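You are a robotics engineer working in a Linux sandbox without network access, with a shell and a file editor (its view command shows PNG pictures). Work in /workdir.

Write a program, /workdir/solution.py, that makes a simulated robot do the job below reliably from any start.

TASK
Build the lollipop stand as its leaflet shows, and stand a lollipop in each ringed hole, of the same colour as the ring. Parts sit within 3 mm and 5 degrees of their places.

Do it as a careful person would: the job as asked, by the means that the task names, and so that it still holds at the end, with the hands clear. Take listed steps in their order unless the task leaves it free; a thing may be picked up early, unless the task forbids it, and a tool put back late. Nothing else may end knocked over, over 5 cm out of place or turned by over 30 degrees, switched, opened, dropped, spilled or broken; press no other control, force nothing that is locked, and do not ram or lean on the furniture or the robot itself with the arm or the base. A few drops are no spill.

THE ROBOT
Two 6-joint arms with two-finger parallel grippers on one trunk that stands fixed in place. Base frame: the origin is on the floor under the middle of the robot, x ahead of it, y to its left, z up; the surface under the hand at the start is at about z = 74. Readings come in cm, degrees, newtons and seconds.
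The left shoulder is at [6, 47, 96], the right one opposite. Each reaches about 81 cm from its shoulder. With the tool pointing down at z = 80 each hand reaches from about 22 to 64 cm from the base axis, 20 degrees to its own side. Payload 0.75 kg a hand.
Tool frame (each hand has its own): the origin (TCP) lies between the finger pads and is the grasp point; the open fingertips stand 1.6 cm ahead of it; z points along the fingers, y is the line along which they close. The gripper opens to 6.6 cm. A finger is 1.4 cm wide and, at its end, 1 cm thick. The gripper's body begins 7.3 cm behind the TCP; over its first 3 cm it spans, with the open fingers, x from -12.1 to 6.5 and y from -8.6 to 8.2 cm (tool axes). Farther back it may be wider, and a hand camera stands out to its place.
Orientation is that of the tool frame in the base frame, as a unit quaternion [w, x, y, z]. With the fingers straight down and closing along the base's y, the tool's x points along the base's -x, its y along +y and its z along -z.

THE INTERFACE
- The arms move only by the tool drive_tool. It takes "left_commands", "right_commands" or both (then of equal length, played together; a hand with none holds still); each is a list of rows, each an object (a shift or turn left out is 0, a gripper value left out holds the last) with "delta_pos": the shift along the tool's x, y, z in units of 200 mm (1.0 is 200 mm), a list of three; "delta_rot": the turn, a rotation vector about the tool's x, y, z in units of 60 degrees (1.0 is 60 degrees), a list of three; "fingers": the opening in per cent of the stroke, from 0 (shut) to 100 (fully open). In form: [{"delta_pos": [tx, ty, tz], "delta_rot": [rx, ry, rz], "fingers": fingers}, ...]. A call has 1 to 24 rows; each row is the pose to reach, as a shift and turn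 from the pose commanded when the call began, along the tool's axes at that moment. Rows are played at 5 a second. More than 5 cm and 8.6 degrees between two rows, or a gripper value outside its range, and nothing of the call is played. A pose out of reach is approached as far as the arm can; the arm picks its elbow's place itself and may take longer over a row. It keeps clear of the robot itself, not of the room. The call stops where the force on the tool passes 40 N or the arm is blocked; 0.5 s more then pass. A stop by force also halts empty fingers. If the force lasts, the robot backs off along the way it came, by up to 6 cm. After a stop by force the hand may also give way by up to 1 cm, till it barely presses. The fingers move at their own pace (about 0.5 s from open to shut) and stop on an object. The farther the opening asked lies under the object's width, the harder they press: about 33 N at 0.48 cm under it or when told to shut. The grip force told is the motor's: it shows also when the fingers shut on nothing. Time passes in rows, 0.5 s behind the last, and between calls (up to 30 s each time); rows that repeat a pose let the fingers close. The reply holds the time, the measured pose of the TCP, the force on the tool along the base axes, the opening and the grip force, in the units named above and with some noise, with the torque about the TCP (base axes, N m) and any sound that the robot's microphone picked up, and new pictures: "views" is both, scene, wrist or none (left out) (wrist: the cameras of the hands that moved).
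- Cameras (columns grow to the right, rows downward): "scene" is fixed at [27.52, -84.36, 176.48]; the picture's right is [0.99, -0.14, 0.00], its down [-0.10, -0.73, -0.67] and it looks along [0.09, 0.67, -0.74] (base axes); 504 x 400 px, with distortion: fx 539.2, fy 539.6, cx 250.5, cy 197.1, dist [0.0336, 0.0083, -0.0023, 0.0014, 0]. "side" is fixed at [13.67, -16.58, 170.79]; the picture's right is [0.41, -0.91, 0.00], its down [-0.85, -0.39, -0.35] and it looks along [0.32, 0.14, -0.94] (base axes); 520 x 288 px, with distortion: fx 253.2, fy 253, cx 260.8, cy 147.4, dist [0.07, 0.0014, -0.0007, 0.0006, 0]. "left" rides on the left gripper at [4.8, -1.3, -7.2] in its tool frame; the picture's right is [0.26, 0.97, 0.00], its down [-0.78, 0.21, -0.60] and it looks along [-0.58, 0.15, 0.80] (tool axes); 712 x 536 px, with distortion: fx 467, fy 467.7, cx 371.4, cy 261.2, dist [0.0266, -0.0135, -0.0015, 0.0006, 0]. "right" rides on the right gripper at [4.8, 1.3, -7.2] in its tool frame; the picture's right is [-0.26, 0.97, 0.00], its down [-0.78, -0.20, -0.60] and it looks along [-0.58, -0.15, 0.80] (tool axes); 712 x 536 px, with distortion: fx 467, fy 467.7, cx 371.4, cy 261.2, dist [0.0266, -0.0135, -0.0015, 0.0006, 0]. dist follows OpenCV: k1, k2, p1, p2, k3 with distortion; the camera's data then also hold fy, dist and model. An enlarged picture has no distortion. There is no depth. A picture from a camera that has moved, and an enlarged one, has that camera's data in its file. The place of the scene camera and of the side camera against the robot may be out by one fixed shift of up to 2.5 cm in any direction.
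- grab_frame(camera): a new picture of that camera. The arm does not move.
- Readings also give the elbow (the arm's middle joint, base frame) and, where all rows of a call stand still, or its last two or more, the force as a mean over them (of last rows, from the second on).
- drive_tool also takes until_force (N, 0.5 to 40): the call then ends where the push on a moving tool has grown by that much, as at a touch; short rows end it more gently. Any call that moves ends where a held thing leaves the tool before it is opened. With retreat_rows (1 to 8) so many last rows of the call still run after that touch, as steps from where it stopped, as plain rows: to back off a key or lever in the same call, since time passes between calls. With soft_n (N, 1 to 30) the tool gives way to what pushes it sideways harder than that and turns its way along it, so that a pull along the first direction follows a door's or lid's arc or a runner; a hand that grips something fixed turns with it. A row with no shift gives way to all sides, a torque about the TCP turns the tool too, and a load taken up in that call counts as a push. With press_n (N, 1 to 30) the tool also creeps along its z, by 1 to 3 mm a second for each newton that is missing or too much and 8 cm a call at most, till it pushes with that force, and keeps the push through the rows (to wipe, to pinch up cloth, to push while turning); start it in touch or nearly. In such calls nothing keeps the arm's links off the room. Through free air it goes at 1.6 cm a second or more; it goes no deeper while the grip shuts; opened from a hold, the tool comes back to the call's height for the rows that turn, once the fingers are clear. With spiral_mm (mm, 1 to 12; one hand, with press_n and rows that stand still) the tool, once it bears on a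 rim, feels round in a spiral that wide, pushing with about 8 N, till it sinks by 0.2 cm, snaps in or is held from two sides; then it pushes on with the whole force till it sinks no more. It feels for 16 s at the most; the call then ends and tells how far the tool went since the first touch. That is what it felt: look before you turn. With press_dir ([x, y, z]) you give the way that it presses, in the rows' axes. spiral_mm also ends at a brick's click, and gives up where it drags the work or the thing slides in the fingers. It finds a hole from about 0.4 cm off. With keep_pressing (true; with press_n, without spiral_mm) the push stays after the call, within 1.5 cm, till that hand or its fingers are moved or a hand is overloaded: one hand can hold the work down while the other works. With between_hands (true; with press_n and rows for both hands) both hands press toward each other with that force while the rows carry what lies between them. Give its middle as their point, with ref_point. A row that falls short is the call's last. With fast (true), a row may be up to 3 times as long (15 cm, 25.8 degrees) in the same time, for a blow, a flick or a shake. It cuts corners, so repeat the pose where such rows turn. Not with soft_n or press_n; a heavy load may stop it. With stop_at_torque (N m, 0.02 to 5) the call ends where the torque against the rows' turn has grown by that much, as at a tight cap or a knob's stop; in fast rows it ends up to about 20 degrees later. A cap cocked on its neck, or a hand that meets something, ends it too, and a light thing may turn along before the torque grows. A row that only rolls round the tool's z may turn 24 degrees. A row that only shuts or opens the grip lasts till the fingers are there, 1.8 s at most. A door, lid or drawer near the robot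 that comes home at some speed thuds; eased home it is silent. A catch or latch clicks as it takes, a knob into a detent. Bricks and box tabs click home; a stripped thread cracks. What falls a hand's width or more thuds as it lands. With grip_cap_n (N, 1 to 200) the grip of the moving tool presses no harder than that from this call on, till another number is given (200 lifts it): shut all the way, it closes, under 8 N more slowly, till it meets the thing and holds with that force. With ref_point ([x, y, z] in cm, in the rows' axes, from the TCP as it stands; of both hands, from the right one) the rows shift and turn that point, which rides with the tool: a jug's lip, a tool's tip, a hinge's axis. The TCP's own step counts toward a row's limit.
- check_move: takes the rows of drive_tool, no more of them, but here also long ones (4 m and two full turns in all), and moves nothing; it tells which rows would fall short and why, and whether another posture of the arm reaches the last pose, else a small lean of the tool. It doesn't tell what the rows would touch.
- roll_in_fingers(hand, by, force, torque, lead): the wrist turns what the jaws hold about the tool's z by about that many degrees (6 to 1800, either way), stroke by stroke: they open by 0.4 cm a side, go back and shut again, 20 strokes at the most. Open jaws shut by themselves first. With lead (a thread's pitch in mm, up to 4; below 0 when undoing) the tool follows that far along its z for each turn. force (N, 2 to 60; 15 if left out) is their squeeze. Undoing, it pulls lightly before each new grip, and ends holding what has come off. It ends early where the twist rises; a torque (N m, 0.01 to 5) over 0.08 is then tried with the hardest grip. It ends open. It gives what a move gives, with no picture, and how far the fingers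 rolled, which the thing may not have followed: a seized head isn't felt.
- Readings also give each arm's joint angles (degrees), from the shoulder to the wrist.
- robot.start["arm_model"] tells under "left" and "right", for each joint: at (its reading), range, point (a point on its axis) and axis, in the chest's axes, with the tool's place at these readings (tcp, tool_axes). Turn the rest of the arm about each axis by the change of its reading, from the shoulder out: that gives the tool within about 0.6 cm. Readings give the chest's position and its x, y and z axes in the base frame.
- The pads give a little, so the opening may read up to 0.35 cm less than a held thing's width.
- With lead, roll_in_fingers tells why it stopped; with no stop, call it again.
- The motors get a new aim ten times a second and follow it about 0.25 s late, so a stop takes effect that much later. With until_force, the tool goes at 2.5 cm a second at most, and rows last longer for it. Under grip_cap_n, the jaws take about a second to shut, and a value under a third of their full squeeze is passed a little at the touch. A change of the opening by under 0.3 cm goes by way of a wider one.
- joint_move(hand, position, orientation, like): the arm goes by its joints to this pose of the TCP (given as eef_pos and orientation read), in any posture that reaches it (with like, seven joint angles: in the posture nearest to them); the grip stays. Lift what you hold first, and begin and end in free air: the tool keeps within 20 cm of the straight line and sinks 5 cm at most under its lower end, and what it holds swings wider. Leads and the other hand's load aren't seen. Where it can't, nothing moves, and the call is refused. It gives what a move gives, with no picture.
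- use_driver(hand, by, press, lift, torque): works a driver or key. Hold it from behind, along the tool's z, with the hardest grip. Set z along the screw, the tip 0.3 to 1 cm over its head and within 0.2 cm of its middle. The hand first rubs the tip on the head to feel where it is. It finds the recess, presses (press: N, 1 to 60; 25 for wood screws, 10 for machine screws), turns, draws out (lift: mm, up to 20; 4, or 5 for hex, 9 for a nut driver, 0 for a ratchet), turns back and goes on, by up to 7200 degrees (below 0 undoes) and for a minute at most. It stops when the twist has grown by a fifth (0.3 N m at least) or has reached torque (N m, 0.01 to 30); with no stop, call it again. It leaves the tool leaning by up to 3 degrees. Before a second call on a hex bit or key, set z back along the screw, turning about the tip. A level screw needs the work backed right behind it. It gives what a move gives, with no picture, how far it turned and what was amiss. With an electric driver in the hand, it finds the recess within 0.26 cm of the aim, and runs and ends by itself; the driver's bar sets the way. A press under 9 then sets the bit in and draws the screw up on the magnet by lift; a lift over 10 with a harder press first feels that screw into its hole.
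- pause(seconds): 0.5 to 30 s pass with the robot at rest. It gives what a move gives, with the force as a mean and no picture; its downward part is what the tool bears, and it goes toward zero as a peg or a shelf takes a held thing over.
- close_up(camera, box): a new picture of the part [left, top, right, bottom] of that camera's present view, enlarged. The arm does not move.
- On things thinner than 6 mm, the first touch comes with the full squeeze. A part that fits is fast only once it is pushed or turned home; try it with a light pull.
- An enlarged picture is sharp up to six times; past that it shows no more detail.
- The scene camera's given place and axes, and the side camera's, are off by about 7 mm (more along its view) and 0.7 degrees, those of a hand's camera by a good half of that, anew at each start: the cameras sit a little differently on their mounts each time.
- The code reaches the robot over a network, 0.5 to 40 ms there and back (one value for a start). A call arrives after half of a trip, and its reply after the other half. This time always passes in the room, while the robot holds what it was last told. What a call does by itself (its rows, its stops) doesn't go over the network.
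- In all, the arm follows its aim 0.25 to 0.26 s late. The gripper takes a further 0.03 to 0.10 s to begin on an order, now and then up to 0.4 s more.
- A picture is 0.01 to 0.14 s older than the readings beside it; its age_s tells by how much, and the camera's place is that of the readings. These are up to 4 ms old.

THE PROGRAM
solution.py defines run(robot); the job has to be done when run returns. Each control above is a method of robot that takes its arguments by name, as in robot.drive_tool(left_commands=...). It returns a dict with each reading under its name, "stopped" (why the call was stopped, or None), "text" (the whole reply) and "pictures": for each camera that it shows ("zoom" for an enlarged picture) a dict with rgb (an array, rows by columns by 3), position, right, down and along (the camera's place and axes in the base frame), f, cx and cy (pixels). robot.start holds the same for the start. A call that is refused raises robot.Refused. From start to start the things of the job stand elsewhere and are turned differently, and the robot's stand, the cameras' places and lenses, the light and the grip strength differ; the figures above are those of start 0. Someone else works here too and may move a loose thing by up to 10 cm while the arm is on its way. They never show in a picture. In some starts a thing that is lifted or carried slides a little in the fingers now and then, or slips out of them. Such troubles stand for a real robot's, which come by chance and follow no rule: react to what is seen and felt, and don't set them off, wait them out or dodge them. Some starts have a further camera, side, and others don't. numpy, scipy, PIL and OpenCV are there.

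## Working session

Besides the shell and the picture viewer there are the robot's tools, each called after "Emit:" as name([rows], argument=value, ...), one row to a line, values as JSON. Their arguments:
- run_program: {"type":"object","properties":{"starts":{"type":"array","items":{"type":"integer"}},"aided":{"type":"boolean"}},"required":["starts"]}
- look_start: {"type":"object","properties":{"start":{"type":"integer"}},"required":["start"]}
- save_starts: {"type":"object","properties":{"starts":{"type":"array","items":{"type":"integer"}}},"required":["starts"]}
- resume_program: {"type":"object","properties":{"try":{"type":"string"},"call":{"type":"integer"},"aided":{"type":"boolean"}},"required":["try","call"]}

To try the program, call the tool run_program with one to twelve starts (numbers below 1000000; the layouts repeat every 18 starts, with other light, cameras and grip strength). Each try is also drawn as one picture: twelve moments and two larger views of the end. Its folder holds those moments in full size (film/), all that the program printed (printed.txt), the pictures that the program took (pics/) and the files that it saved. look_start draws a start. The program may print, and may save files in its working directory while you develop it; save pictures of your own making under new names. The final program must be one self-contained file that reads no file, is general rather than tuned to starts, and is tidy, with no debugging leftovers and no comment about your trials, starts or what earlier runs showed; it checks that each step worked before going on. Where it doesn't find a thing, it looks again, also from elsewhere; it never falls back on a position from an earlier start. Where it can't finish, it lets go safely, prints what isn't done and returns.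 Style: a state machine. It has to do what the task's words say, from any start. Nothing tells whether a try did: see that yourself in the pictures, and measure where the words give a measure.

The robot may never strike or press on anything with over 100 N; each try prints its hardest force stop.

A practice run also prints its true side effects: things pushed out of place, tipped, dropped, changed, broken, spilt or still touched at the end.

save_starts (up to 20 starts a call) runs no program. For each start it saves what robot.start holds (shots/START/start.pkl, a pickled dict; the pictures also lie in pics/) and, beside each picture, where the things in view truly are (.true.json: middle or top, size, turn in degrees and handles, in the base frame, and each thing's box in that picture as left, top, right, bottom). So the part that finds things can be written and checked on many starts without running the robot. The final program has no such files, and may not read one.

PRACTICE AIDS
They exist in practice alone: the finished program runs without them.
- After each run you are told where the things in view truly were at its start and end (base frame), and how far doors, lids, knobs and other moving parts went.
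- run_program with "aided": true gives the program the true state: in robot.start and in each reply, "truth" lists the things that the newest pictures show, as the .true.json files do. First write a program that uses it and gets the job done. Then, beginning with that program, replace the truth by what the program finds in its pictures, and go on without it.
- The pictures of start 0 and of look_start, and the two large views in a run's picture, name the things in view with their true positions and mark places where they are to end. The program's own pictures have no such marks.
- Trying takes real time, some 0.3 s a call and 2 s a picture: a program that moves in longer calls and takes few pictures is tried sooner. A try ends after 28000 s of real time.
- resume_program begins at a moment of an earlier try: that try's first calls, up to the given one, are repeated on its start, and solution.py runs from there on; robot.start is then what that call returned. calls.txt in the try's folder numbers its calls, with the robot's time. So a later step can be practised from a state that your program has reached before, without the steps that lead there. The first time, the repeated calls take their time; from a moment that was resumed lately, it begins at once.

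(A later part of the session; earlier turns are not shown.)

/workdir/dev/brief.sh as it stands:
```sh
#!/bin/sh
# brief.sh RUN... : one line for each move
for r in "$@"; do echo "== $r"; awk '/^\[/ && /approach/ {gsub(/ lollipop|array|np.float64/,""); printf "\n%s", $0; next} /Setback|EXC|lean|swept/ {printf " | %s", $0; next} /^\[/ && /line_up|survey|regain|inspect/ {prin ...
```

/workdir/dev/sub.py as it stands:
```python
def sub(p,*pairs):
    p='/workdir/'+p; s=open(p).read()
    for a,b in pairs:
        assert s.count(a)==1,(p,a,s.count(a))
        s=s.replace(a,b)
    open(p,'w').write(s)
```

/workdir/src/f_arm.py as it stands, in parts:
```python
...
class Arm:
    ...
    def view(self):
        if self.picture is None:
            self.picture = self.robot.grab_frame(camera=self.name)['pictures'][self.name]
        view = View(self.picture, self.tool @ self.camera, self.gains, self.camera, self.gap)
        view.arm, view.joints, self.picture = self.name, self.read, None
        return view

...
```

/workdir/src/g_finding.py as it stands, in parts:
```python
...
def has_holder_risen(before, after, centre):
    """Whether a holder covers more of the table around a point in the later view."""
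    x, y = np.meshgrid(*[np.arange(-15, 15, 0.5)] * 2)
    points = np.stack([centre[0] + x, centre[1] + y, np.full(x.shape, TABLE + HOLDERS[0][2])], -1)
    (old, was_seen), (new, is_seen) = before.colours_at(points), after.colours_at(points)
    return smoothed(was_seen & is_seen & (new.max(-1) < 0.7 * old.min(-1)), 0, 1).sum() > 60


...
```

```bash
cd /workdir; cat src/k_job.py
```

```text
# ---------------------------------------------------------------- the job

MOST_EFFORT, MOST_LOOKS, MOST_TRIES, MOST_LEAN = 60, 3, 4, 2.6
SLIDING = (0, 0, 1), (0.3, 0.3, 0)  # how far the stand may have turned and slid on the table
SURVEY = ((-13, 5), (-13, 18), (-12, 32), (1, 34), (12, 34), (22, 30), (11, 18), (12, 5))


def spread_out(postures, costs, count, taken):
    """Picks postures that are at ease and differ as much as they can, in a short order."""
    scale = np.array([25, 15, 20, 50, 25, 90])
    chosen = []
    for _ in range(count):
        distance = np.min([norm((postures - q) / scale) for q in [taken, *chosen]], 0)
        chosen.append(postures[np.argmax(distance - costs)])
    ordered = [taken]
    while chosen:
        ordered.append(chosen.pop(np.argmin([np.abs(q - ordered[-1]).max() for q in chosen])))
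    return ordered[1:]


class Job:
    """The state machine: each state is a method that returns the next one, or raises a Setback."""

    def __init__(self, robot):
        self.arms = [Arm(robot, 'right'), Arm(robot, 'left')]
        self.arms[1].other, self.arms[0].other = self.arms
        self.bench = Bench(self.arms)
        self.base = self.bench.base
        self.chance = np.random.default_rng(0)
        self.is_calibrated = False
        self.views, self.looks, self.leans = [], 0, []
        self.move, self.aim, self.before, self.postures, self.tries = None, None, None, [], 0

    def work(self, state):
        """Runs the states. It gives up after too many moves and setbacks without a further seat filled."""
        effort, most_filled = 0, 0
        while state and effort < MOST_EFFORT:
            try:
                state = state()
            except Setback as setback:
                print(f'Setback: {setback}.')
                state = self.recover
            effort += (state == self.choose) + 3 * (state == self.recover)
            if state == self.choose and self.bench.filled() > most_filled:
                effort, most_filled = 0, self.bench.filled()
        self.finish()

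    # -- getting about and looking

    def obstacles(self, arm):
        """What the arm must keep clear of. Until the table is mapped, it counts as covered with tall things."""
        solids = [arm.other.solid()]
        if self.base.pose is None:
            return solids + [ROBOT_BODY, table_top(16), block(WORLD, (50, 120), (-100, 100), (0, TABLE + 30))]
        if self.bench.table is None:
            solids += [block(self.base.pose, (14, 60), (-100, 100), (-3, 26)), table_top(14.5)]
        return solids + self.bench.solids()

    def park(self, arm):
        goal = arm.chain.joints(pose(tool_axes(0, 30, 0), (38, arm.side * 50, TABLE + 32)))
        goal[3:] = 0, 60, np.clip(arm.read[5], -120, 120)
        if np.abs(goal - arm.read)[:3].max() > 8:
            arm.travel(goal, self.obstacles(arm))

    def sight_postures(self, arm, target, distances, leans, rolls=(0, 180), steepest=50):
        poses = np.concatenate([arm.viewpoints(target, d, leans, rolls) for d in distances])
        slant = angle_between((poses @ arm.camera)[:, :3, 3] - target, UP)
        q, strain, room = arm.rate(poses, self.obstacles(arm) + [table_top(14.5)])
        good = (room > 2) & (slant < steepest)
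        return q[good], strain[good], slant[good]

    def look_at(self, arm, target, slant=0, points=None):
        """A view of a target from about this far off the vertical, showing as many of the points as it can."""
        q, strain, slants = self.sight_postures(arm, target, (34, 40, 46), np.arange(-15, 76, 10))
        if not len(q):
            return None
        costs = strain + np.abs(slants - slant) / 25 + np.abs(q - arm.read).max(1) / 120
        if points is not None:
            costs += 5 * (1 - arm.share_shown(arm.chain.tool(q), points, self.bench.things()))
        arm.travel(q[np.argmin(costs)], self.obstacles(arm), FULL_GAP, look=True)
        return arm.view()

    def look_around(self, arm):
        """Looks at each part of the table on the arm's side; each further round goes to other viewpoints."""
        for x, y in SURVEY:
            target = apply(self.base.pose, (x, arm.side * y, -Base.size[2]))
            around = target + [(0, 0, 0), (5, 0, 0), (-5, 0, 0), (0, 5, 0), (0, -5, 0)]
            if np.min(sum(view.shows(around, 45) for view in self.views)) < 3 + 2 * self.looks:
                aside = self.chance.uniform(-4, 4, 3) * [1, 1, 0] * bool(self.looks)
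                self.views += filter(None, [self.look_at(arm, target + aside, 15 * self.looks)])

    def look_at_stand(self, arm):
        """Two views of the stand, from which its place is brought up to date."""
        bench, base = self.bench, self.base
        boards = [board for board in (base, bench.shelf) if not bench.is_loose(board)]
        points = np.vstack([board.landmarks() for board in boards])
        targets = apply(base.pose, [(-2, -3, 7), (-2, 3, 7)])
        views = [view for target, slant in zip(targets, (45, 25)) if (view := self.look_at(arm, target, slant, points))]
        known, covariance = base.pose, doubt(0.01, 0.01) + doubt(*SLIDING)
        finds = (fit.pose for view in views if (fit := find_board(base, view, known[2, 3])))
        for guess in itertools.chain([known], finds):
            bench.move_stand(base, guess)
            fit = fit_outline(bench.bare_outline(base, base.pose), views, base.pose, covariance, (20, 12, 8, 4, 3))
            if base.is_seen(fit):
                bench.move_stand(base, fit.pose)
                return views
        bench.move_stand(base, known)
        raise Setback('the base is not where it was')

    def close_views(self):
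        """Views of the part to be taken, from near its grip and with the tool turned as for the grip."""
        arm, part = self.move.arm, self.move.part
        shifts = np.stack(grid((0, -3, 3, 6), (0, -2.5, 2.5, -5, 5), (-APPROACH, -8, -11)), -1)
        poses = part.pose @ inv(self.move.held) @ pose(p=shifts)
        q, strain, room = arm.rate(poses, self.obstacles(arm), FULL_GAP)
        strays, sizes = pose(p=np.stack(grid((-0.8, 0.8), (-0.8, 0.8), [0]), -1)), np.zeros(len(poses))
        for i in np.flatnonzero(room > 1):
            eye = (inv(part.pose) @ poses[i] @ arm.camera)[:3, 3]
            points = np.vstack([edge.points for edge in part.outline(eye)])
            shown = arm.pictures(poses[i] @ strays, apply(part.pose, points))
            flat = np.float32(points @ turn_onto(UP, unit(eye)))[shown.any(0), :2]
            sizes[i] = shown.mean() * math.sqrt(cv2.contourArea(cv2.convexHull(flat))) if len(flat) else 0
        if not sizes.any():
            arm.travel(arm.joints(poses[0]), self.obstacles(arm), self.move.hold.opening, look=True)
            yield arm.view()
            return
        merits = np.where(sizes > 0, sizes / sizes.max() - 0.02 * norm(shifts) - 0.1 * np.minimum(strain, 5), -np.inf)
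        for _ in range(MOST_LOOKS):
            best = np.argmax(merits)
            arm.travel(q[best], self.obstacles(arm), FULL_GAP, look=True)
            yield arm.view()
            merits -= 0.5 * (norm(shifts - shifts[best]) < 4)

    # -- states: getting to know the table

    def find_base(self):
        def views():
            yield from (arm.view() for arm in self.arms)
            for x, y in ((45, 0), (45, -20), (45, 20), (32, 0), (58, 0)):
                arm = self.arms[y > 0]
                self.park(arm.other)
                yield self.look_at(arm, np.array([x, y, TABLE]), self.chance.uniform(0, 30))
        for view in filter(None, views()):
            fit = find_board(self.base, view, TABLE + Base.size[2])
            if fit:
                self.base.pose = levelled(fit.pose)
                return self.calibrate_arms
        raise Setback('the base is not to be seen')

    def calibrate_arms(self):
        """Each camera views the base from many postures, which tells how far its arm's readings are out."""
        self.views, sightings = [], []
        for arm in self.arms:
            self.park(arm.other)
            middle = apply(self.base.pose, (-1.5, 0, 0))
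            q, strain, _ = self.sight_postures(arm, middle, (24, 30), np.arange(-10, 71, 10), range(-135, 181, 45), 40)
            for goal in spread_out(q, 0.7 * strain, 8, arm.read) if len(q) else ():
                arm.travel(goal, self.obstacles(arm), look=True)
                view = arm.view()
                self.views.append(view)
                fit = find_board(self.base, view, self.base.pose[2, 3])
                if fit:
                    sightings.append((view, Fit(view.local(fit.pose), fit.information, fit.counts)))
            if sum(view.arm == arm.name for view, _ in sightings) < 4:
                raise Setback(f'the {arm.name} camera has too few views of the base')
            self.base.pose, misfits = calibrate(self.arms, sightings, self.base.pose)
            dev_print(arm.name, misfits, arm.errors, self.base.pose[:3, 3], heading(self.base.pose[:3, 0]))
            if np.median(misfits) > 3:
                raise Setback(f'the views of the {arm.name} camera disagree')
            for view in self.views:
                viewer = self.arms[view.arm == 'left']
                view.at = viewer.chain.tool(view.joints) @ viewer.camera
            self.look_around(arm)
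        self.is_calibrated = True
        return self.find_parts

    def survey(self):
        for arm in self.arms:
            self.park(arm.other)
            if not self.views:
                self.views = self.look_at_stand(arm)
                self.bench.check_seats(self.views)
            self.look_around(arm)
        return self.find_parts

    def find_parts(self):
        self.bench.find_parts(self.views)
        self.looks += 1
        if self.bench.missing() and self.looks < MOST_LOOKS:
            return self.survey
        self.views, self.looks = [], 0
        return self.choose

    # -- states: moving one part

    def choose(self):
        self.move, self.postures, self.tries = None, [], 0
        if self.bench.filled() == len(self.bench.seats):
            return self.inspect
        move = self.bench.next_move()
        if not move < NO_MOVE:
            raise Setback('no part that is next in turn can be reached')
        self.move = move
        return self.approach

    def approach(self):
        """Takes a close look at the part and brings the open fingers before it."""
        move = self.move
        arm, part, hinge = move.arm, move.part, pose(p=move.part.pose[:3, 3])
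        self.park(arm.other)
        covariance = doubt((0.7, 0.7, 8), (0.4, 0.4, 0.1), inv(part.pose) @ hinge)
        fits = (part.refit([view], part.pose, covariance, hinge) for view in self.close_views())
        fit = next(filter(part.is_located, fits), None)
        if fit:
            part.pose, tool = fit.pose, fit.pose @ inv(move.held)
            if not np.isfinite(arm.access(tool[None], self.bench.solids(), move.hold.opening, -0.15)[0]):
                return self.choose
            arm.travel(arm.joints(tool @ shift(z=-APPROACH)), self.obstacles(arm), move.hold.opening, look=True)
            self.before = arm.view()
            last = fit_outline(part.outline, [self.before], part.pose, doubt(1, 0.15), (12, 8, 5, 4))
            if last.matched() > 0.4 * fit.share() * last.seen() - 6:
                return getattr(self, move.action)
        if self.bench.is_loose(part):
            part.pose = None
        raise Setback(f'the {part.name} is not where it was')

    def close_in(self):
        arm, tool = self.move.arm, self.move.part.pose @ inv(self.move.held)
        for _ in range(3):
            if not arm.arrive(tool, -2.5 * tool[:3, 2]) or norm(arm.tool[:3, 3] - tool[:3, 3]) < 0.2:
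                break
        dev_print('     miss', arm.tool[:3, 3] - tool[:3, 3], 'F', DEV['last'][arm.name + '_wrist_force'])
        return tool

    def nudge(self):
        """Rolls a lollipop away from what it lies against."""
        arm, part, sweep = self.move.arm, self.move.part, self.move.sweep
        tool = self.close_in()
        arm.glide(shift(z=max(arm.tool[2, 3] - tool[2, 3], 0)) @ tool @ shift(y=sweep))
        dev_print('     swept', inv(tool)[:3] @ arm.tool[:, 3], 'F', DEV['last'][arm.name + '_wrist_force'])
        part.pose = part.rolled(tool[:3, 1] * (sweep - math.copysign(0.5, sweep)))
        part.sink(self.bench.things(part))
        arm.slide(shift(z=LIFT) @ arm.tool)
        return self.choose

    def straighten(self):
        """Pushes the sign from its lean until its tab lies along one side of the slot, where friction holds it."""
        move = self.move
        arm, tool = move.arm, move.part.pose @ inv(move.held)
        arm.slide(tool)
        for share in (0.2, 1):
            arm.arrive(tool @ shift(y=share * move.sweep), -0.7 * move.sweep * tool[:3, 1])
            dev_print('     miss', (inv(tool @ shift(y=share * move.sweep)) @ arm.tool)[:3, 3], move.sweep)
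        move.part.pose = move.goal
        arm.slide(tool)
        arm.slide(tool @ shift(z=-APPROACH))
        return self.choose

    def grasp(self):
        move = self.move
        arm, part = move.arm, move.part
        part.pose = start = part.eased()
        tool = self.close_in()
        arm.set_gap(0)
        dev_print('     gap', arm.gap)
        if not move.hold.is_filled(arm.gap):
            raise Setback(f'the fingers missed the {part.name}')
        part.pose = None
        self.carry_as(part.settled(move.held, move.hold))
        arm.slide(shift(z=LIFT) @ arm.tool, look=bool(move.seat))
        self.check_grip()
        if move.seat:
            view = arm.view()
            if abs(start[2, 2]) > 0.9 and has_holder_risen(self.before, view, start[:3, 3]):
                arm.load = NO_LOAD
                arm.slide(tool)
                raise Setback(f'the {part.name} is jammed in its holder')
            self.measure_held(view, (2, 4, 2), (0.3, 0.1, 0.3))
        return self.carry

    def check_grip(self):
        if not self.move.hold.is_filled(self.move.arm.gap):
            raise Setback(f'the {self.move.part.name} has slipped out of the fingers')

    def carry_as(self, held):
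        spheres = self.move.part.spheres()
        self.move.held = self.aim = held
        self.move.arm.load = np.column_stack([apply(held, spheres[:, :3]), spheres[:, 3]])

    def fit_held(self, views, turn, slide):
        """Finds the held part in the tool frame; it may have turned and slid between the fingers by about so much."""
        arm, part, held = self.move.arm, self.move.part, self.move.held
        views = [view.in_frame(arm.tool) for view in views]
        self.check_grip()
        fit = part.refit(views, held, doubt(turn, slide, inv(held) @ shift(z=PAD)), pose(rx(-90), PAD * UP))
        if fit.matched() < 0.25 * fit.seen() - 3:
            raise Setback(f'the {part.name} is not in the hand as it was')
        return fit

    def measure_held(self, view, turn, slide):
        fit = self.fit_held([view], turn, slide)
        self.carry_as(fit.pose)
        return fit

    def carry(self):
        move = self.move
        arm, tool = move.arm, shift(z=2.5 + move.part.depth * bool(move.seat)) @ move.goal @ inv(move.held)
        if move.seat and isinstance(move.part, Lollipop):
            tool = shift(z=-1) @ tool @ shift(z=-2)
        arm.travel(arm.joints(tool), self.obstacles(arm))
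        self.check_grip()
        return self.line_up if move.seat else self.lay_down

    def lay_down(self):
        move = self.move
        move.arm.arrive(shift(z=0.1) @ move.goal @ inv(move.held), 2 * UP)
        self.check_grip()
        self.bench.within_reach.add(move.part)
        return self.release

    def line_up(self):
        """Measures where the part and its seat are, and holds it over the seat."""
        move = self.move
        self.tries += 1
        if self.tries > MOST_TRIES:
            raise Setback(f'the {move.part.name} does not go into its seat')
        if isinstance(move.part, Lollipop):
            self.sight_tip()
        else:
            move.arm.arrive(shift(z=move.part.depth + 1.0) @ move.goal @ inv(move.held), 1.5 * UP, look=True)
            self.measure_held(move.arm.view(), (1, 4, 1), (0.3, 0.05, 0.3))
            self.postures = self.postures or self.lookouts()
            self.aim = self.fit_held(self.watch(2), 2, 0.3).pose
        for _ in range(5):
            move.arm.arrive(shift(z=move.part.depth + 0.6) @ move.goal @ inv(self.aim), 1.5 * UP)
            dev_note(self, 'hover')
            if norm(self.offsets()[:, :2]).max() < 0.12:
                break
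        return self.insert

    def sight_tip(self):
        """Measures a lollipop and its hole by the hand's own camera, with the tip showing against the ring."""
        move = self.move
        arm, part = move.arm, move.part

        def from_hole(tool):
            eye, mouth = (tool @ arm.camera)[:3, 3], move.seat.entries()[0]
            ray = apply(tool @ move.held, -part.length * UP) - eye
            return eye + ray * (mouth[2] - eye[2]) / ray[2] - mouth

        for _ in range(4):
            tool = shift(z=part.depth + 1.5) @ move.goal @ inv(move.held)
            beside = 0.9 * unit(tool[:3, 1] * [1, 1, 0]) * np.sign(arm.camera[1, 3])
            arm.arrive(pose(p=beside - from_hole(tool)) @ tool, 1.5 * UP, look=True)
            view = arm.view()
            fit = self.measure_held(view, (2, 4, 2), (0.3, 0.05, 0.3))
            self.anchor(view, True)
            dev_print('     tip at', from_hole(arm.tool), 'beside', beside, 'pitch %.1f' % pitch(-move.held[:3, 2]), move.held[:3, 3])
            is_tip_seen = part.is_located(fit) and fit.matched('tip') >= 3 and fit.share('tip') > 0.6
            if is_tip_seen and norm(from_hole(arm.tool) - beside) < 0.3:
                return
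        raise Setback(f'the tip of the {part.name} is not to be seen')

    def lookouts(self):
        """Two postures from which the free hand's camera sees the seat and the held part from different sides."""
        move = self.move
        arm, watcher, board = move.arm, move.arm.other, move.seat.board
        mouths = move.seat.entries()
        target = mouths.mean(0) + UP
        poses = np.concatenate([watcher.viewpoints(target, d, np.arange(-30, 91, 10), range(-135, 181, 45))
                                for d in (21, 27, 34)])
        eyes = (poses @ watcher.camera)[:, :3, 3]
        slant = angle_between(eyes - target, UP)
        poses, eyes, slant = (values[(slant > 25) & (slant < 72)] for values in (poses, eyes, slant))
        tool = move.goal @ inv(move.held)
        sweep = [arm.solid(arm.joints(T)) for T in (tool, tool @ shift(z=-APPROACH))]
        q, strain, room = watcher.rate(poses, self.obstacles(watcher) + sweep)
        good = room > 3
        q, poses, eyes, costs = q[good], poses[good], eyes[good], strain[good] + ((slant[good] - 52) / 25) ** 2
        if not len(q):
            raise Setback(f'the {watcher.name} camera has no view of the seat')
        blockers = [Cloud(*arm.spheres(arm.read, load=NO_LOAD)), *self.bench.things(board)]
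        outline = apply(arm.tool, arm.load[:, :3])
        outline = outline[norm(outline - arm.tool[:3, 3]) > 2.5]
        held = move.part.solids(arm.tool @ move.held)
        sights = (mouths + 0.5 * UP, blockers, 3), (board.landmarks(), blockers + held, 5), (outline, blockers, 3)
        for points, solids, weight in sights:
            costs += weight * (1 - watcher.share_shown(poses, points, solids))
        costs += (norm(eyes - target) / 30) ** 2
        apart = angle_between((eyes - target)[:, None], eyes - target)
        pairs = costs[:, None] + costs + (np.maximum(45 - apart, 0) / 15) ** 2 + cdist(q, q, 'chebyshev') / 200
        return list(q[list(np.unravel_index(np.argmin(pairs), pairs.shape))])

    def watch(self, count):
        """Takes views from so many of the lookouts, the nearest first, and yields each at once."""
        watcher = self.move.arm.other
        for i, q in enumerate(sorted(self.postures, key=lambda q: np.abs(q - watcher.read).max())[:count]):
            if np.abs(q - watcher.read).max() > 4:
                watcher.travel(q, self.obstacles(watcher), FULL_GAP, look=True)
            yield self.anchor(watcher.view(), i == 0)

    def anchor(self, view, may_have_slid):
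        """Sets a view right by the seat's board, after bringing the stand's place up to date if it may have slid."""
        board = self.move.seat.board
        covariance = doubt(0.15, 0.08) + may_have_slid * doubt(*SLIDING)
        outline = self.bench.bare_outline(board, board.pose)
        fit = fit_outline(outline, [view], board.pose, covariance, (24, 14, 8, 4, 3), 1.2)
        if fit.matched(*board.rings) < 18:
            raise Setback(f'the {board.name} is not where it was')
        if may_have_slid:
            self.move.goal = self.bench.move_stand(board, fit.pose) @ self.move.goal
        view.at = board.pose @ inv(fit.pose) @ view.at
        return view

    def offsets(self):
        return self.move.seat.offsets(self.move.arm.tool @ self.aim, self.move.goal)

    def insert(self):
        """Lowers the part into its seat, with a light push and a wiggle where it catches."""
        move = self.move
        arm, part, tool, mouth = move.arm, move.part, move.goal @ inv(self.aim), move.seat.entries().mean(0)
        arm.arrive(shift(z=part.depth - 0.4) @ tool, 1.5 * UP, learn=0)
        dev_note(self, 'entry')
        arm.bear(shift(z=part.depth / 3 + part.drop) @ tool, np.zeros((2, 3)), mouth)
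        dev_note(self, 'half')
        for down, sideways in part.pushes:
            wiggle = rz(np.arange(0, 720 * bool(sideways), 60))[:, :, 0] * sideways
            arm.bear(shift(z=part.drop) @ tool, np.vstack([wiggle, np.zeros((2, 3))]) - down * UP, mouth)
            dev_note(self, f'push {down}')
            if self.offsets()[:, 2].max() < 0.1 + 2 * part.drop:
                break
        arm.bear(arm.tool, np.zeros((2, 3)), mouth)
        if self.offsets()[:, 2].max() < 0.8 and self.is_seen_in():
            return self.release
        arm.slide(shift(z=part.depth + 1.5 - self.offsets()[:, 2].min()) @ arm.tool)
        return self.line_up

    def is_seen_in(self):
        """Whether the free hand's camera, if it watches, shows the held part down in its seat."""
        move, views = self.move, list(self.watch(1))
        fit = self.bench.sight(move.seat, move.part, move.arm.tool @ self.aim, views)
        return not views or self.bench.is_home(move.seat, move.part, fit, 0.8)

    def release(self):
        move = self.move
        arm = move.arm
        move.part.pose, arm.load = move.goal, NO_LOAD
        arm.set_gap(move.hold.release)
        tool = arm.tool
        arm.glide(tool @ shift(z=-2))
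        arm.slide(tool @ shift(z=-APPROACH), look=bool(move.seat))
        return self.check if move.seat else self.choose

    def check(self):
        move = self.move
        move.seat.part, views = move.part, [move.arm.view()]
        views += self.watch(1)
        with contextlib.suppress(Setback):
            self.anchor(views[0], False)
        fit = self.bench.sight(move.seat, move.part, move.part.pose, views)
        if not self.bench.is_home(move.seat, move.part, fit):
            raise Setback(f'the {move.part.name} is not in its seat')
        return self.choose

    # -- states: putting things right, and ending

    def recover(self):
        """Gets the hands clear after a setback. A part that is still held is carried on; else all is found anew."""
        move = self.move
        if not self.is_calibrated:
            return self.find_base
        if move and len(move.arm.load) and move.hold.is_filled(move.arm.gap):
            self.back_off(move.arm, shift(z=3) @ move.arm.tool)
            return self.regain
        if move:
            self.move, move.arm.load = None, NO_LOAD
            self.bench.failures.append(move)
            move.arm.set_gap(move.hold.opening)
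            self.back_off(move.arm, move.arm.tool @ shift(z=-3))
        self.views = []
        return self.survey

    def back_off(self, arm, tool):
        if np.isfinite(arm.strain(arm.chain.joints(tool))) and tool[2, 3] < TABLE + 30:
            arm.slide(tool)

    def regain(self):
        """Finds the stand and the held part anew. After too many tries the part is laid down, to be taken afresh."""
        move, bench = self.move, self.bench
        self.tries += 1
        if self.tries <= MOST_TRIES:
            self.look_at_stand(move.arm.other)
            self.measure_held(move.arm.view(), (2, 8, 2), (0.6, 0.05, 0.6))
        self.park(move.arm.other)
        take, onward = Take(move.arm, move.part, move.hold, move.held[None], np.zeros(1)), NO_MOVE
        is_usable = self.tries <= MOST_TRIES and np.isfinite(move.part.grip_cost(take.helds)[0])
        if move.seat and (is_usable or move.part.resting is None):
            onward, self.tries = bench.setting(take, move.seat, bench.solids()), self.tries % MOST_TRIES
        if not onward < NO_MOVE and move.part.resting is not None:
            bench.failures.append(move)
            onward = bench.laying(take, *bench.spots(move.part))
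        if not onward < NO_MOVE:
            onward = bench.letting_go(move)
        if not onward < NO_MOVE:
            raise Setback(f'there is no place for the {move.part.name}')
        self.move, self.aim, self.postures = onward, onward.held, []
        return self.carry

    def inspect(self):
        self.views = []
        for arm in self.arms:
            self.park(arm.other)
            self.views += self.look_at_stand(arm)
        self.bench.check_seats(self.views)
        if self.bench.filled() < len(self.bench.seats):
            return self.survey
        self.leans.append(self.bench.lean(self.views))
        dev_print('     lean', self.leans)
        if abs(self.leans[-1]) < min(MOST_LEAN, 1.9 + 0.15 * len(self.leans)) or len(self.leans) > 2 * MOST_TRIES:
            return None
        move = self.bench.straightening(self.leans[-1] + 0.3 * np.sum(np.sign(self.leans)))
        self.move = move if move < NO_MOVE else None
        return self.move and self.approach

    def finish(self):
        """Lets go of what is still held, takes the hands clear and tells what is not done."""
        for arm in self.arms:
            with contextlib.suppress(Setback):
                if len(arm.load):
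                    move = self.bench.letting_go(self.move)
                    if move < NO_MOVE:
                        arm.travel(arm.joints(move.goal @ inv(move.held)), self.obstacles(arm))
                    arm.load = NO_LOAD
                if self.move and self.move.arm is arm:
                    arm.set_gap(min(arm.gap + 1.1, FULL_GAP))
                    self.back_off(arm, arm.tool @ shift(z=-APPROACH))
                self.park(arm)
        empty = [seat.name for seat in self.bench.seats if seat.part is None]
        print('Not in place: ' + ', '.join(empty) + '.' if empty else 'The stand is built and filled.')
        if self.leans and abs(self.leans[-1]) >= MOST_LEAN:
            print(f'The sign still leans by {abs(self.leans[-1]):.0f} degrees.')


def run(robot):
    job = Job(robot)
    job.work(job.find_base)
```

```bash
cd /workdir; cat src/e_parts.py; grep -n -A22 "def has_holder_risen" src/*.py
```

```text
# ---------------------------------------------------------------- the parts

TABLE = 74.0
RING_RADIUS = 1.35
PAD = 0.65  # how far the middle of the finger pads lies ahead of the tool's origin
SPINS = pose(rz(np.arange(0, 360, 10)))


def rod_edges(name, cue, eye, radius, low, high, count, ends):
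    """The silhouette of a rod along z: its two sides and the named ends."""
    axes = rz(heading(eye))
    spread = math.degrees(math.acos(min(radius / max(norm(eye[:2]), 1e-6), 1)))
    edges, count = [], math.ceil(count * min(1.3 * norm(unit(eye)[:2]), 1))
    for side in (-1, 1):
        outward = axes @ rz(side * spread)[:, 0]
        edges.append(line_edge(name, cue, radius * outward + low * UP, radius * outward + high * UP, outward, count))
    for z, sense in ((low, -1), (high, 1)):
        if z in ends:
            span = (spread, 360 - spread) if (eye[2] - z) * sense > 0 else (-spread, spread)
            edges.append(arc_edge(ends[z], cue, z * UP, radius, round(4 + 12 * radius), axes, span))
            edges[-1].outward = edges[-1].outward + sense * UP
    return edges


def passes_rod(eye, points, radius, low, high):
    """Whether the lines of sight to the points go through a rod along z."""
    rays = points - eye
    limits = np.sort((np.array([low, high]) - eye[2]) / (rays[:, 2:] + 1e-9), 1)
    nearest = -rays[:, :2] @ eye[:2] / (np.sum(rays[:, :2] ** 2, 1) + 1e-9)
    return norm(eye[:2] + rays[:, :2] * np.clip(nearest, *limits.T)[:, None]) < radius


def pitch(direction):
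    """How far a direction in the tool frame is turned from the fingers toward the side that the camera looks at."""
    return np.degrees(np.arctan2(-direction[..., 0], direction[..., 2]))


@dataclass
class Hold:
    """A way to hold a part."""
    points: list  # where the pads may take it
    width: float
    opening: float
    cost: float = 0.0
    skew: float = 3.5  # how far the closing line may be from square
    depth: float = PAD  # how far ahead of the tool's origin the point lies
    banks: tuple = (0,)  # how the closing line may slope
    for_seat: bool = True

    @property
    def release(self):
        return self.width + 1.1

    def is_filled(self, gap):
        return max(self.width - 0.6, 0.08) < gap < self.width + 0.4


class Part:
    """A thing on the table: where it is, how it looks, the room that it takes and how it is held.

    `turns` leave it the same, and `resting` is how it lies on a level. It goes into its seat by `depth`,
    of which it may slide the last `drop` by itself. With `telling` outline points in view, it should be seen.
    """
    blocks, holds, turns, depth, drop, resting, telling = (), (), np.eye(4)[None], 0.0, 0.0, None, 100
    pushes = ((1, 0), (2, 1.5), (5, 2))  # downward and wiggling forces with which it is coaxed home

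    def __init__(self, name):
        self.name, self.pose = name, None

    def skew(self, closing):
        """How far a closing line, given in the part's frame, is from square to its faces."""
        return 90 - np.abs(90 - angle_between(closing, (1, 0, 0)))

    def grips(self, at, hold):
        """Its poses in the tool frame for all the ways to take it by a hold. Flat faces are taken squarely."""
        at = at if isinstance(self, Rod) else levelled(at)
        level_axis = at[:3, np.argmin(np.abs(at[2, :2]))]
        azimuth, lean, bank = grid(heading(level_axis) + np.arange(0, 360, 10), np.arange(-72, 73, 4), hold.banks)
        R = np.swapaxes(tool_axes(azimuth, lean, 180) @ rx(bank), 1, 2) @ at[:3, :3]
        R = R[self.skew(R[:, 1]) < hold.skew]
        return np.concatenate([pose(R, hold.depth * UP - R @ point) for point in np.array(hold.points)])

    def eased(self):
        """The pose into which the fingers are to push it as they shut, so that it comes away freely."""
        return self.pose

    def settled(self, helds, hold):
        """Its poses in the tool frame once the fingers have shut on it."""
        return helds

    def refit(self, views, guess, covariance, hinge):
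        """Fits the part near a guess; it may have swung about the z axis of a hinge."""
        swings = range(-18, 19, 6)
        fits = [fit_outline(self.outline, views, guess, covariance, (16, 10, 6, 4, 3), start=start)
                for start in hinge @ pose(rz(swings)) @ inv(hinge) @ guess]
        return fits[np.argmax([fit.matched() - 0.15 * abs(swing) for fit, swing in zip(fits, swings)])]

    def is_located(self, fit):
        """Whether a fit tells its pose well enough to take it."""
        return self.is_seen(fit)

    def solids(self, at=None):
        return [block(self.pose if at is None else at, *sizes) for sizes in self.blocks]

    def spheres(self):
        """Spheres (x, y, z, radius) that stand for the part while it is carried."""
        rows = []
        for *spans, radius in self.blocks:
            size = max(radius, 0.7)
            inset = size - radius
            steps = [np.linspace(a + inset, b - inset, math.ceil((b - a) / 2.5) + 1) if b - a > 2 * inset
                     else [(a + b) / 2] for a, b in spans]
            rows += [(*point, size) for point in itertools.product(*steps)]
        return np.array(rows)


class Board(Part):
    """A drilled board; its frame lies in the middle of the top, x toward the back, y to the left."""
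    size, rings, holes = (), {}, ()

    def __init__(self, name):
        super().__init__(name)
        x, y = self.size[0] / 2, self.size[1] / 2
        self.blocks = (((-x, x), (-y, y), (-self.size[2], 0), 0.0),)
        self.edges = [arc_edge(colour, colour, np.r_[xy, 0], RING_RADIUS, 36) for colour, xy in self.rings.items()]
        for s in (-1, 1):
            self.edges.append(line_edge('rim', 'light', (s * x, -y, 0), (s * x, y, 0), (s, 0, 0), 40))
            self.edges.append(line_edge('rim', 'light', (-x, s * y, 0), (x, s * y, 0), (0, s, 0), round(4 * x)))

    def outline(self, eye):
        return self.edges

    def landmarks(self):
        return apply(self.pose, np.vstack([edge.points[::12] for edge in self.edges]))

    def is_seen(self, fit):
        return (fit.matched(*self.rings) > 40 and fit.share(*self.rings) > 0.5
                and fit.matched('rim') > 20 and fit.share('rim') > 0.4)


class Base(Board):
    size = (12.0, 22.0, 2.6)
    rings = {'orange': (-3.7, -7.5), 'green': (-3.7, -2.5), 'yellow': (-3.7, 2.5), 'red': (-3.7, 7.5)}
    holes = ((3.5, 8.6), (3.5, -8.6))


class Shelf(Board):
    size = (4.8, 20.4, 1.8)
    rings = {'pink': (-0.8, -5.0), 'blue': (-0.8, 0.0), 'purple': (-0.8, 5.0)}
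    holes = ((0.0, 8.6), (0.0, -8.6))
    slot = (1.5, 0.0)
    depth, resting = 1.5, shift(z=1.8)
    holds = [Hold([(0, y, -0.55) for y in (0, -2.5, 2.5, -5, 5)], 4.8, opening, cost)
             for opening, cost in ((6.4, 0), (5.5, 1.5))]

    def grip_cost(self, held):
        return (norm(held[:, :3, 3] - PAD * UP) / 3.5) ** 2 + (pitch(-held[:, :3, 2]) / 50) ** 2


class Rod(Part):
    """A part that is round about its z axis."""
    turns, telling = SPINS, 50

    def skew(self, closing):
        return np.abs(90 - angle_between(closing, UP))


class Post(Rod):
    """A rod with a pin at each end; its frame lies in its middle, z along it."""
    radius, half, pin_radius, pin = 1.0, 3.5, 0.5, 1.5
    blocks = (((0, 0), (0, 0), (-2.8, 2.8), 1.05), ((0, 0), (0, 0), (-4.6, 4.6), 0.5))
    depth, resting, turns = 1.5, pose(ry(90), UP), np.concatenate([SPINS, SPINS @ pose(rx(180))])
    holds = [Hold([(0, 0, 2.0), (0, 0, -2.0)], 2.0, opening, cost) for opening, cost in ((3.7, 0), (2.7, 1.5))]

    def grip_cost(self, held):
        return ((pitch(held[:, :3, 3] - PAD * UP) - 20) / 70) ** 2

    def outline(self, eye):
        end = self.half + self.pin - 0.05
        body = rod_edges('body', 'wood', eye, self.radius, -self.half, self.half, 24,
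                         {-self.half: 'shoulder', self.half: 'shoulder'})
        pins = rod_edges('pin', 'wood', eye, self.pin_radius, self.half, end, 6, {end: 'pin'})
        pins += rod_edges('pin', 'wood', eye, self.pin_radius, -end, -self.half, 6, {-end: 'pin'})
        return ([edge.without(passes_rod(eye, edge.points, self.pin_radius + 0.1, -end, end)) for edge in body]
                + [edge.without(passes_rod(eye, edge.points, self.radius + 0.1, -self.half, self.half))
                   for edge in pins])

    def is_seen(self, fit):
        return fit.matched() > 20 and fit.share() > 0.45


class Sign(Part):
    """A printed panel with a tab below; its frame lies in the middle of the panel's lower edge, x toward the back."""
    half_width, height, half_tab, tab, half_thickness = 7.0, 10.6, 3.0, 1.7, 0.15
    blocks = (((0, 0), (-6.9, 6.9), (0.1, 10.5), 0.15), ((0, 0), (-2.9, 2.9), (-1.6, 0), 0.15))
    depth, drop, pushes = 1.45, 0.2, ((0, 0), (1, 1), (3, 1.5))
    holds = [Hold([(0, y, 8.6) for y in (0, -2.5, 2.5, -5, 5)], 0.3, 4.5)]
    straddle = Hold([(0, y, 10.0) for y in (0, -2.5, 2.5)], 0.3, 5.0)
    pivot = shift(z=depth / 2 - tab)  # about which it rocks in a slot

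    def eased(self):
        """Lifted as it leans, its tab would jam in the slot."""
        return levelled(self.pose @ self.pivot) @ inv(self.pivot)

    def grip_cost(self, held):
        return ((pitch(-held[:, :3, 2]) - 20) / 70) ** 2 + (apply(inv(held), [PAD * UP])[:, 0, 1] / 4) ** 2

    def outline(self, eye):
        w, h, t, d = self.half_width, self.height, self.half_tab, -self.tab
        lines = [('top', (-w, h), (w, h), (0, 1), 40), ('tab', (-t, d), (t, d), (0, -1), 18)]
        for s in (-1, 1):
            lines += [('side', (s * w, 0), (s * w, h), (s, 0), 30), ('foot', (s * t, 0), (s * w, 0), (0, -1), 12),
                      ('tab', (s * t, d), (s * t, 0), (s, 0), 5)]
        edges = []
        for name, a, b, outward, count in lines:
            facing = (eye[1:] - a) @ outward > 0
            x = self.half_thickness * np.sign(eye[0]) * (-1 if facing else 1)
            edges.append(line_edge(name, 'print', (x, *a), (x, *b), (x, *outward), count))
        return edges

    def is_seen(self, fit):
        return fit.matched() > 40 and fit.share('top', 'side', 'foot') > 0.4


class Lollipop(Rod):
    """Its frame lies in the middle of the head, z pointing away from the stick."""
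    radius, stick_radius, neck, length = 1.36, 0.19, 2.6, 7.5
    blocks = (((0, 0), (0, 0), (0, 0), 1.35), ((0, 0), (0, 0), (-7.3, -2), 0.25))
    depth, drop, resting, pushes = 1.45, 0.3, pose(ry(-81.2), 1.35 * UP), ((0, 0), (0, 1))
    holds = [Hold([(0, 0, 0)], 2.64, 4.3, 0, 42), Hold([(0, 0, 0)], 2.64, 3.3, 1.5, 42),
             Hold([(0, 0, 0)], 2.64, 3.3, 2.5, 50, 0.9, (0, -12, 12), False),
             Hold([(0, 0, z) for z in (-3.3, -4.4, -5.5)], 0.38, 1.4, 2.5, 4, 1.1, (0, -8, 8, -16, 16), False),
             Hold([(0, 0, z) for z in (-3.8, -5.2)], 0.38, 2.6, 4, 46, 1.1, (0, -10, 10), False)]
    straddle = Hold([], 2.64, 3.0)

    def __init__(self, colour):
        super().__init__(colour + ' lollipop')
        self.colour = colour

    def grip_cost(self, held):
        """The hand's own camera has to see the tip, between the fingers and past the head."""
        angle, skew = pitch(-held[:, :3, 2]), np.abs(held[:, 1, 2])
        return np.where((angle > 58) & (angle < 100) & (skew < 0.2), ((angle - 74) / 16) ** 2 + (skew / 0.15) ** 2, np.inf)

    def settled(self, helds, hold):
        """Pads that shut on the stick turn it square."""
        if hold.width > 1:
            return helds
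        along = unit(helds[..., :3, 2] * [1, 0, 1])
        across = np.broadcast_to((0, 1, 0), along.shape)
        point = inv(helds)[..., 2, :] @ (0, 0, hold.depth, 1)
        R = np.stack([np.cross(across, along), across, along], -1)
        return pose(R, hold.depth * UP - along * point[..., None])

    def rolled(self, way):
        """Its pose after its head is pushed along the table; the tip trails."""
        stick = -self.length * self.pose[:3, 2]
        return pose(rz(heading(stick - way) - heading(stick)) @ self.pose[:3, :3], self.pose[:3, 3] + way)

    def sink(self, solids):
        """Lets the stick of a lying lollipop come down until it meets the table or one of the solids."""
        head, stick = self.pose[:3, 3], -self.pose[:3, 2]
        for angle in np.arange(angle_between(stick, -UP), 45, -0.5):
            lower = pose(rz(heading(stick)) @ ry(-angle), head)
            points = apply(lower, np.outer(np.linspace(-2, -self.length, 20), UP))
            if points[-1, 2] < TABLE + self.stick_radius or clearance(points, 0, solids) <= 0:
                break
            self.pose = lower

    def head_outline(self, eye):
        share = min(self.radius ** 2 / (eye @ eye), 0.9)
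        return [arc_edge('head', self.colour, eye * share, self.radius * math.sqrt(1 - share), 48,
                         turn_onto(UP, unit(eye)))]

    def outline(self, eye):
        head = self.head_outline(eye)[0]
        stick = rod_edges('stick', 'plain', eye, self.stick_radius, -self.length, -self.neck - 0.2, 20,
                          {-self.length: 'tip'})
        return [head.without(head.points[:, 2] < -0.8 * self.radius),
                *(edge.without(self.is_covered(eye, edge.points)) for edge in stick)]

    def is_covered(self, eye, points):
        """Whether the head or the wrapper's neck lies on the lines of sight to the points."""
        behind_head = norm(np.cross(unit(points - eye), eye)) < self.radius + 0.05
        return behind_head | passes_rod(eye, points, 0.5, -self.neck, -1)

    def stick_evidence(self, views, head, directions, margin):
        """How well the pictures show a coloured neck, and a stick, that go from the head in each direction."""
        steps = np.r_[1.8, 2.2, np.linspace(3.0, 7.0, 9), [self.length] * 3]
        beyond = np.r_[np.zeros(12), margin, 2 * margin]
        weights = np.array([[1, 1] + [0] * 12, [0, 0] + [1] * 9 + [2, -2, -1]]).T
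        total, count = np.array([0.5, 0]), np.array([1, 3])
        for view in views:
            eye = view.at[:3, 3]
            points = head + directions[:, None] * steps[:, None]
            across = unit(np.cross(directions, head - eye))[:, None]
            points += np.cross(unit(points - eye), across) * beyond[:, None]
            (middle, seen), *sides = (view.colours_at(points + k * margin * across) for k in (0, -1, 1))
            evidence = np.clip(np.minimum(*(stands_out(middle, side, 'plain') for side, _ in sides)), 0, 1)
            evidence[:, :2] = likeness(*hue_saturation(middle[:, :2]), self.colour)
            seen &= norm(np.cross(unit(points - eye), head - eye)) > self.radius + 0.1
            total = total + (evidence * seen) @ weights
            count = count + seen @ np.maximum(weights, 0)
        return (total / count).T

    def refit(self, views, guess, covariance, hinge):
        """Fits the head, then the stick. On the table the stick keeps its slope, which one view does not tell."""
        asides = np.stack(grid((0, -1.3, 1.3), (0, -1.3, 1.3), [0]), -1) @ views[0].at[:3, :3].T
        fits = (fit_outline(self.head_outline, views, guess, covariance, (28, 16, 9, 5, 3), start=start)
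                for start in pose(p=asides) @ guess)
        fit = max(fits, key=Fit.matched)
        if self.is_standing():
            return fit
        head, stick, play = fit.pose[:3, 3], -guess[:3, 2], 8 if self.pose is None else 0
        across = unit(np.cross(hinge[:3, 2], stick))
        swing, sway = grid(np.arange(-36, 36.1, 0.75), np.arange(-play, play + 0.1, 0.5))
        directions = (rz(swing) @ ry(sway))[..., 0] @ np.array([stick, across, np.cross(stick, across)])
        scores = self.stick_evidence(views, head, directions, 0.33)[1] - (swing / 120) ** 2 - (sway / 25) ** 2
        guess = pose(turn_onto(stick, directions[np.argmax(scores)]) @ guess[:3, :3], head)
        covariance = doubt((0.1 + play / 4, 0.1 + play / 4, 2), 0.04, pose(guess[:3, :3].T @ hinge[:3, :3]))
        whole = fit_outline(self.outline, views, guess, covariance, (5, 4, 3))
        return whole if self.is_located(whole) else fit

    def is_seen(self, fit, least_share=0.45):
        return fit.matched('head') > 12 and max(fit.share('head'), fit.share('stick')) > least_share

    def is_located(self, fit):
        return self.is_seen(fit) and (self.is_standing() or fit.matched('stick') >= 12)

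    def is_standing(self):
        return self.pose is not None and self.pose[2, 2] > 0.9
src/g_finding.py:162:def has_holder_risen(before, after, centre):
src/g_finding.py-163-    """Whether a holder covers more of the table around a point in the later view."""
src/g_finding.py-164-    x, y = np.meshgrid(*[np.arange(-15, 15, 0.5)] * 2)
src/g_finding.py-165-    points = np.stack([centre[0] + x, centre[1] + y, np.full(x.shape, TABLE + HOLDERS[0][2])], -1)
src/g_finding.py-166-    (old, was_seen), (new, is_seen) = before.colours_at(points), after.colours_at(points)
src/g_finding.py-167-    return smoothed(was_seen & is_seen & (new.max(-1) < 0.7 * old.min(-1)), 0, 1).sum() > 60
src/g_finding.py-168-
src/g_finding.py-169-
src/g_finding.py-170-def find_sign(sign, table):
src/g_finding.py-171-    """Finds the sign standing upright."""
src/g_finding.py-172-    fits = []
src/g_finding.py-173-    for cell, angle in table.strokes('print', (3.5, 5, 6.5, 11.8), 2 * sign.half_width, 1.2, 14):
src/g_finding.py-174-        guess = table.place(cell, angle - 90, 2.3)
src/g_finding.py-175-        views = showing(table.views, apply(guess, (0, 0, 7)), 8)
src/g_finding.py-176-        if views:
src/g_finding.py-177-            fits.append(fit_outline(sign.outline, views, guess, doubt((0.5, 2, 5), (0.7, 1, 0.3)), (20, 12, 8, 5, 3)))
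src/g_finding.py-178-    fits = [fit for fit in fits if sign.is_seen(fit) and fit.share('top', 'side', 'foot') > 0.6]
src/g_finding.py-179-    return max(fits, key=Fit.matched, default=NOT_FOUND)
src/g_finding.py-180-
src/g_finding.py-181-
src/g_finding.py-182-def find_post(post, table, is_free):
src/g_finding.py-183-    """Finds a post that stands in a hole or lies on the table."""
src/g_finding.py-184-    guesses = [table.place(cell, 0, 2.2 + post.half) for cell, _ in table.strokes('wood', (4, 6, 8), 2, 2, 6)]
```

```bash
cd /workdir/dev; PYTHONPATH=. python3 - <<'E'
from sub import sub
sub('src/k_job.py', ("""            view = arm.view()
            if abs(start[2, 2]) > 0.9 and has_holder_risen(self.before, view, start[:3, 3]):
""", """            view, is_from_holder = arm.view(), isinstance(part, (Post, Sign)) and abs(start[2, 2]) > 0.9
            if is_from_holder and has_holder_risen(self.before, view, start[:3, 3]):
"""))
E
cd ..; dev/brief.sh 044_start168 044_start163 044_start166 | cut -c1-200; grep -h "lean" runs/044_*/log.txt
```

```text
== 044_start168

[35 86s] approach ('pink', 'left', 7.1, ([30.68, 9.83]), 'h0')
[47 121s] approach ('red', 'left', 22.0, ([60.99, 0.12]), 'nudge-1.5') | swept [ 0.43 -1.43 0.3 ] F [6.3, -4.1, -2.3]
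[53 136s] approach ('red', 'left', 15.2, ([61.57, 0.88]), 'nudge1.5') | Setback: the red lollipop is not where it was. survey
[75 185s] approach ('red', 'right', 15.8, ([62.45, -2.66]), 'nudge-3.5')
[77 202s] approach ('red', 'right', 22.1, ([61.59, -0.83]), 'nudge-1.5') | swept [ 0.46 -1.43 0.3 ] F [4.8, 4.8, -2.8]
[84 217s] approach ('red', 'right', 13.5, ([ 38.09, -12.71]), 'h4')
[96 239s] approach ('post', 'right', 1.7, 'seat', 'h0') line_up
[120 297s] approach ('post', 'right', 0.6, 'seat', 'h0') line_up
[142 350s] approach ('shelf', 'right', 4.2, 'seat', 'h1') | Setback: the shelf is jammed in its holder. survey
[168 408s] approach ('shelf', 'right', 3.6, 'seat', 'h0') | Setback: the shelf is not where it was. survey
[192 469s] approach ('shelf', 'right', 5.8, 'seat', 'h1') | Setback: the shelf is jammed in its holder. survey
[219 536s] approach ('shelf', 'right', 5.2, 'seat', 'h0') line_up
[244 601s] approach ('sign', 'right', 1.3, 'seat', 'h0') line_up
[265 643s] approach ('pink', 'left', 0.6, 'seat', 'h0') line_up
[284 686s] approach ('blue', 'left', 2.1, 'seat', 'h0') line_up
[302 726s] approach ('purple', 'left', 0.5, 'seat', 'h0') line_up
[318 759s] approach ('orange', 'left', 0.8, 'seat', 'h0') line_up
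[337 803s] approach ('green', 'left', 1.0, 'seat', 'h0') line_up
[355 845s] approach ('yellow', 'left', 5.9, ([35.82, 7.32]), 'h0')
[367 881s] approach ('yellow', 'left', 0.6, 'seat', 'h0') line_up
[382 909s] approach ('red', 'right', 5.9, ([33.24, -2.66]), 'h0')
[396 950s] approach ('red', 'left', 0.6, 'seat', 'h0') line_up inspect | lean [np.float64(-2.9669073958512513)]
[422 1014s] approach ('sign', 'left', 0.5, ([52.59, 1.18]), 'straighten-2.0') inspect | lean [np.float64(-2.9669073958512513), np.float64(1.1968990696987305)]

== 044_start163

[34 88s] approach ('purple', 'right', 6.9, ([ 56.82, -20.15]), 'h0')
[46 124s] approach ('yellow', 'left', 7.5, ([57.23, 34.85]), 'h0')
[58 154s] approach ('post', 'right', 1.7, 'seat', 'h0') line_up
[79 200s] approach ('post', 'right', 0.6, 'seat', 'h0') line_up
[104 263s] approach ('shelf', 'left', 1.5, 'seat', 'h0') line_up
[129 322s] approach ('sign', 'right', 1.2, 'seat', 'h0') line_up
[151 375s] approach ('pink', 'left', 0.6, 'seat', 'h0') line_up
[171 422s] approach ('blue', 'left', 0.6, 'seat', 'h0') line_up
[190 463s] approach ('purple', 'right', 1.3, 'seat', 'h0') line_up
[209 505s] approach ('orange', 'left', 1.3, 'seat', 'h0') line_up
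[226 542s] approach ('green', 'left', 0.9, 'seat', 'h0') line_up
[244 579s] approach ('yellow', 'left', 0.6, 'seat', 'h0') line_up
[261 620s] approach ('red', 'left', 6.4, ([34.54, 10.02]), 'h0')
[272 649s] approach ('red', 'left', 0.6, 'seat', 'h0') line_up inspect | lean [np.float64(4.044007838493783)]
[294 702s] approach ('sign', 'left', 0.3, ([51.41, 1.37]), 'straighten2.0') inspect | lean [np.float64(4.044007838493783), np.float64(-1.5727454346352374)]

== 044_start166

[36 94s] approach ('orange', 'left', 8.0, ([60.55, 31.38]), 'h0')
[49 136s] approach ('green', 'right', 6.6, ([ 51.9 , -28.47]), 'h0')
[62 168s] approach ('post', 'right', 0.6, 'seat', 'h0') line_up
[83 214s] approach ('post', 'right', 0.6, 'seat', 'h0') line_up
[107 273s] approach ('shelf', 'right', 0.9, 'seat', 'h0') line_up
[129 322s] approach ('sign', 'right', 0.5, 'seat', 'h0') line_up
[154 381s] approach ('pink', 'left', 3.0, 'seat', 'h0') line_up
[171 420s] approach ('blue', 'left', 6.8, ([29.89, -3.04]), 'h0')
[182 447s] approach ('blue', 'right', 0.5, 'seat', 'h0') line_up
[199 487s] approach ('purple', 'left', 1.5, 'seat', 'h0') line_up
[220 535s] approach ('orange', 'left', 0.6, 'seat', 'h0') line_up
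[238 576s] approach ('green', 'right', 1.0, 'seat', 'h0') line_up
[257 622s] approach ('yellow', 'left', 1.3, 'seat', 'h0') line_up
[280 678s] approach ('red', 'left', 1.3, 'seat', 'h0') line_up inspect | lean [np.float64(3.9982633728459263)]
[304 735s] approach ('sign', 'right', 0.0, ([46.83, -4.38]), 'straighten-2.0') inspect | lean [np.float64(3.9982633728459263), np.float64(-1.198791920077781)]

     lean [np.float64(4.4882694255452265)]
     lean [np.float64(4.4882694255452265), np.float64(-1.7397769680401325)]
     lean [np.float64(4.044007838493783)]
     lean [np.float64(4.044007838493783), np.float64(-1.5727454346352374)]
     lean [np.float64(4.246698992765957)]
     lean [np.float64(4.246698992765957), np.float64(-0.8404059746622323)]
     lean [np.float64(-3.7740518049080833)]
     lean [np.float64(-3.7740518049080833), np.float64(1.6234783759899472)]
     lean [np.float64(3.9982633728459263)]
     lean [np.float64(3.9982633728459263), np.float64(-1.198791920077781)]
     lean [np.float64(4.335168605303181)]
     lean [np.float64(4.335168605303181), np.float64(-0.8296243657204059)]
     lean [np.float64(-2.9669073958512513)]
     lean [np.float64(-2.9669073958512513), np.float64(1.1968990696987305)]
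     lean [np.float64(3.9641808174459356)]
     lean [np.float64(3.9641808174459356), np.float64(-1.9739053772860728)]
```

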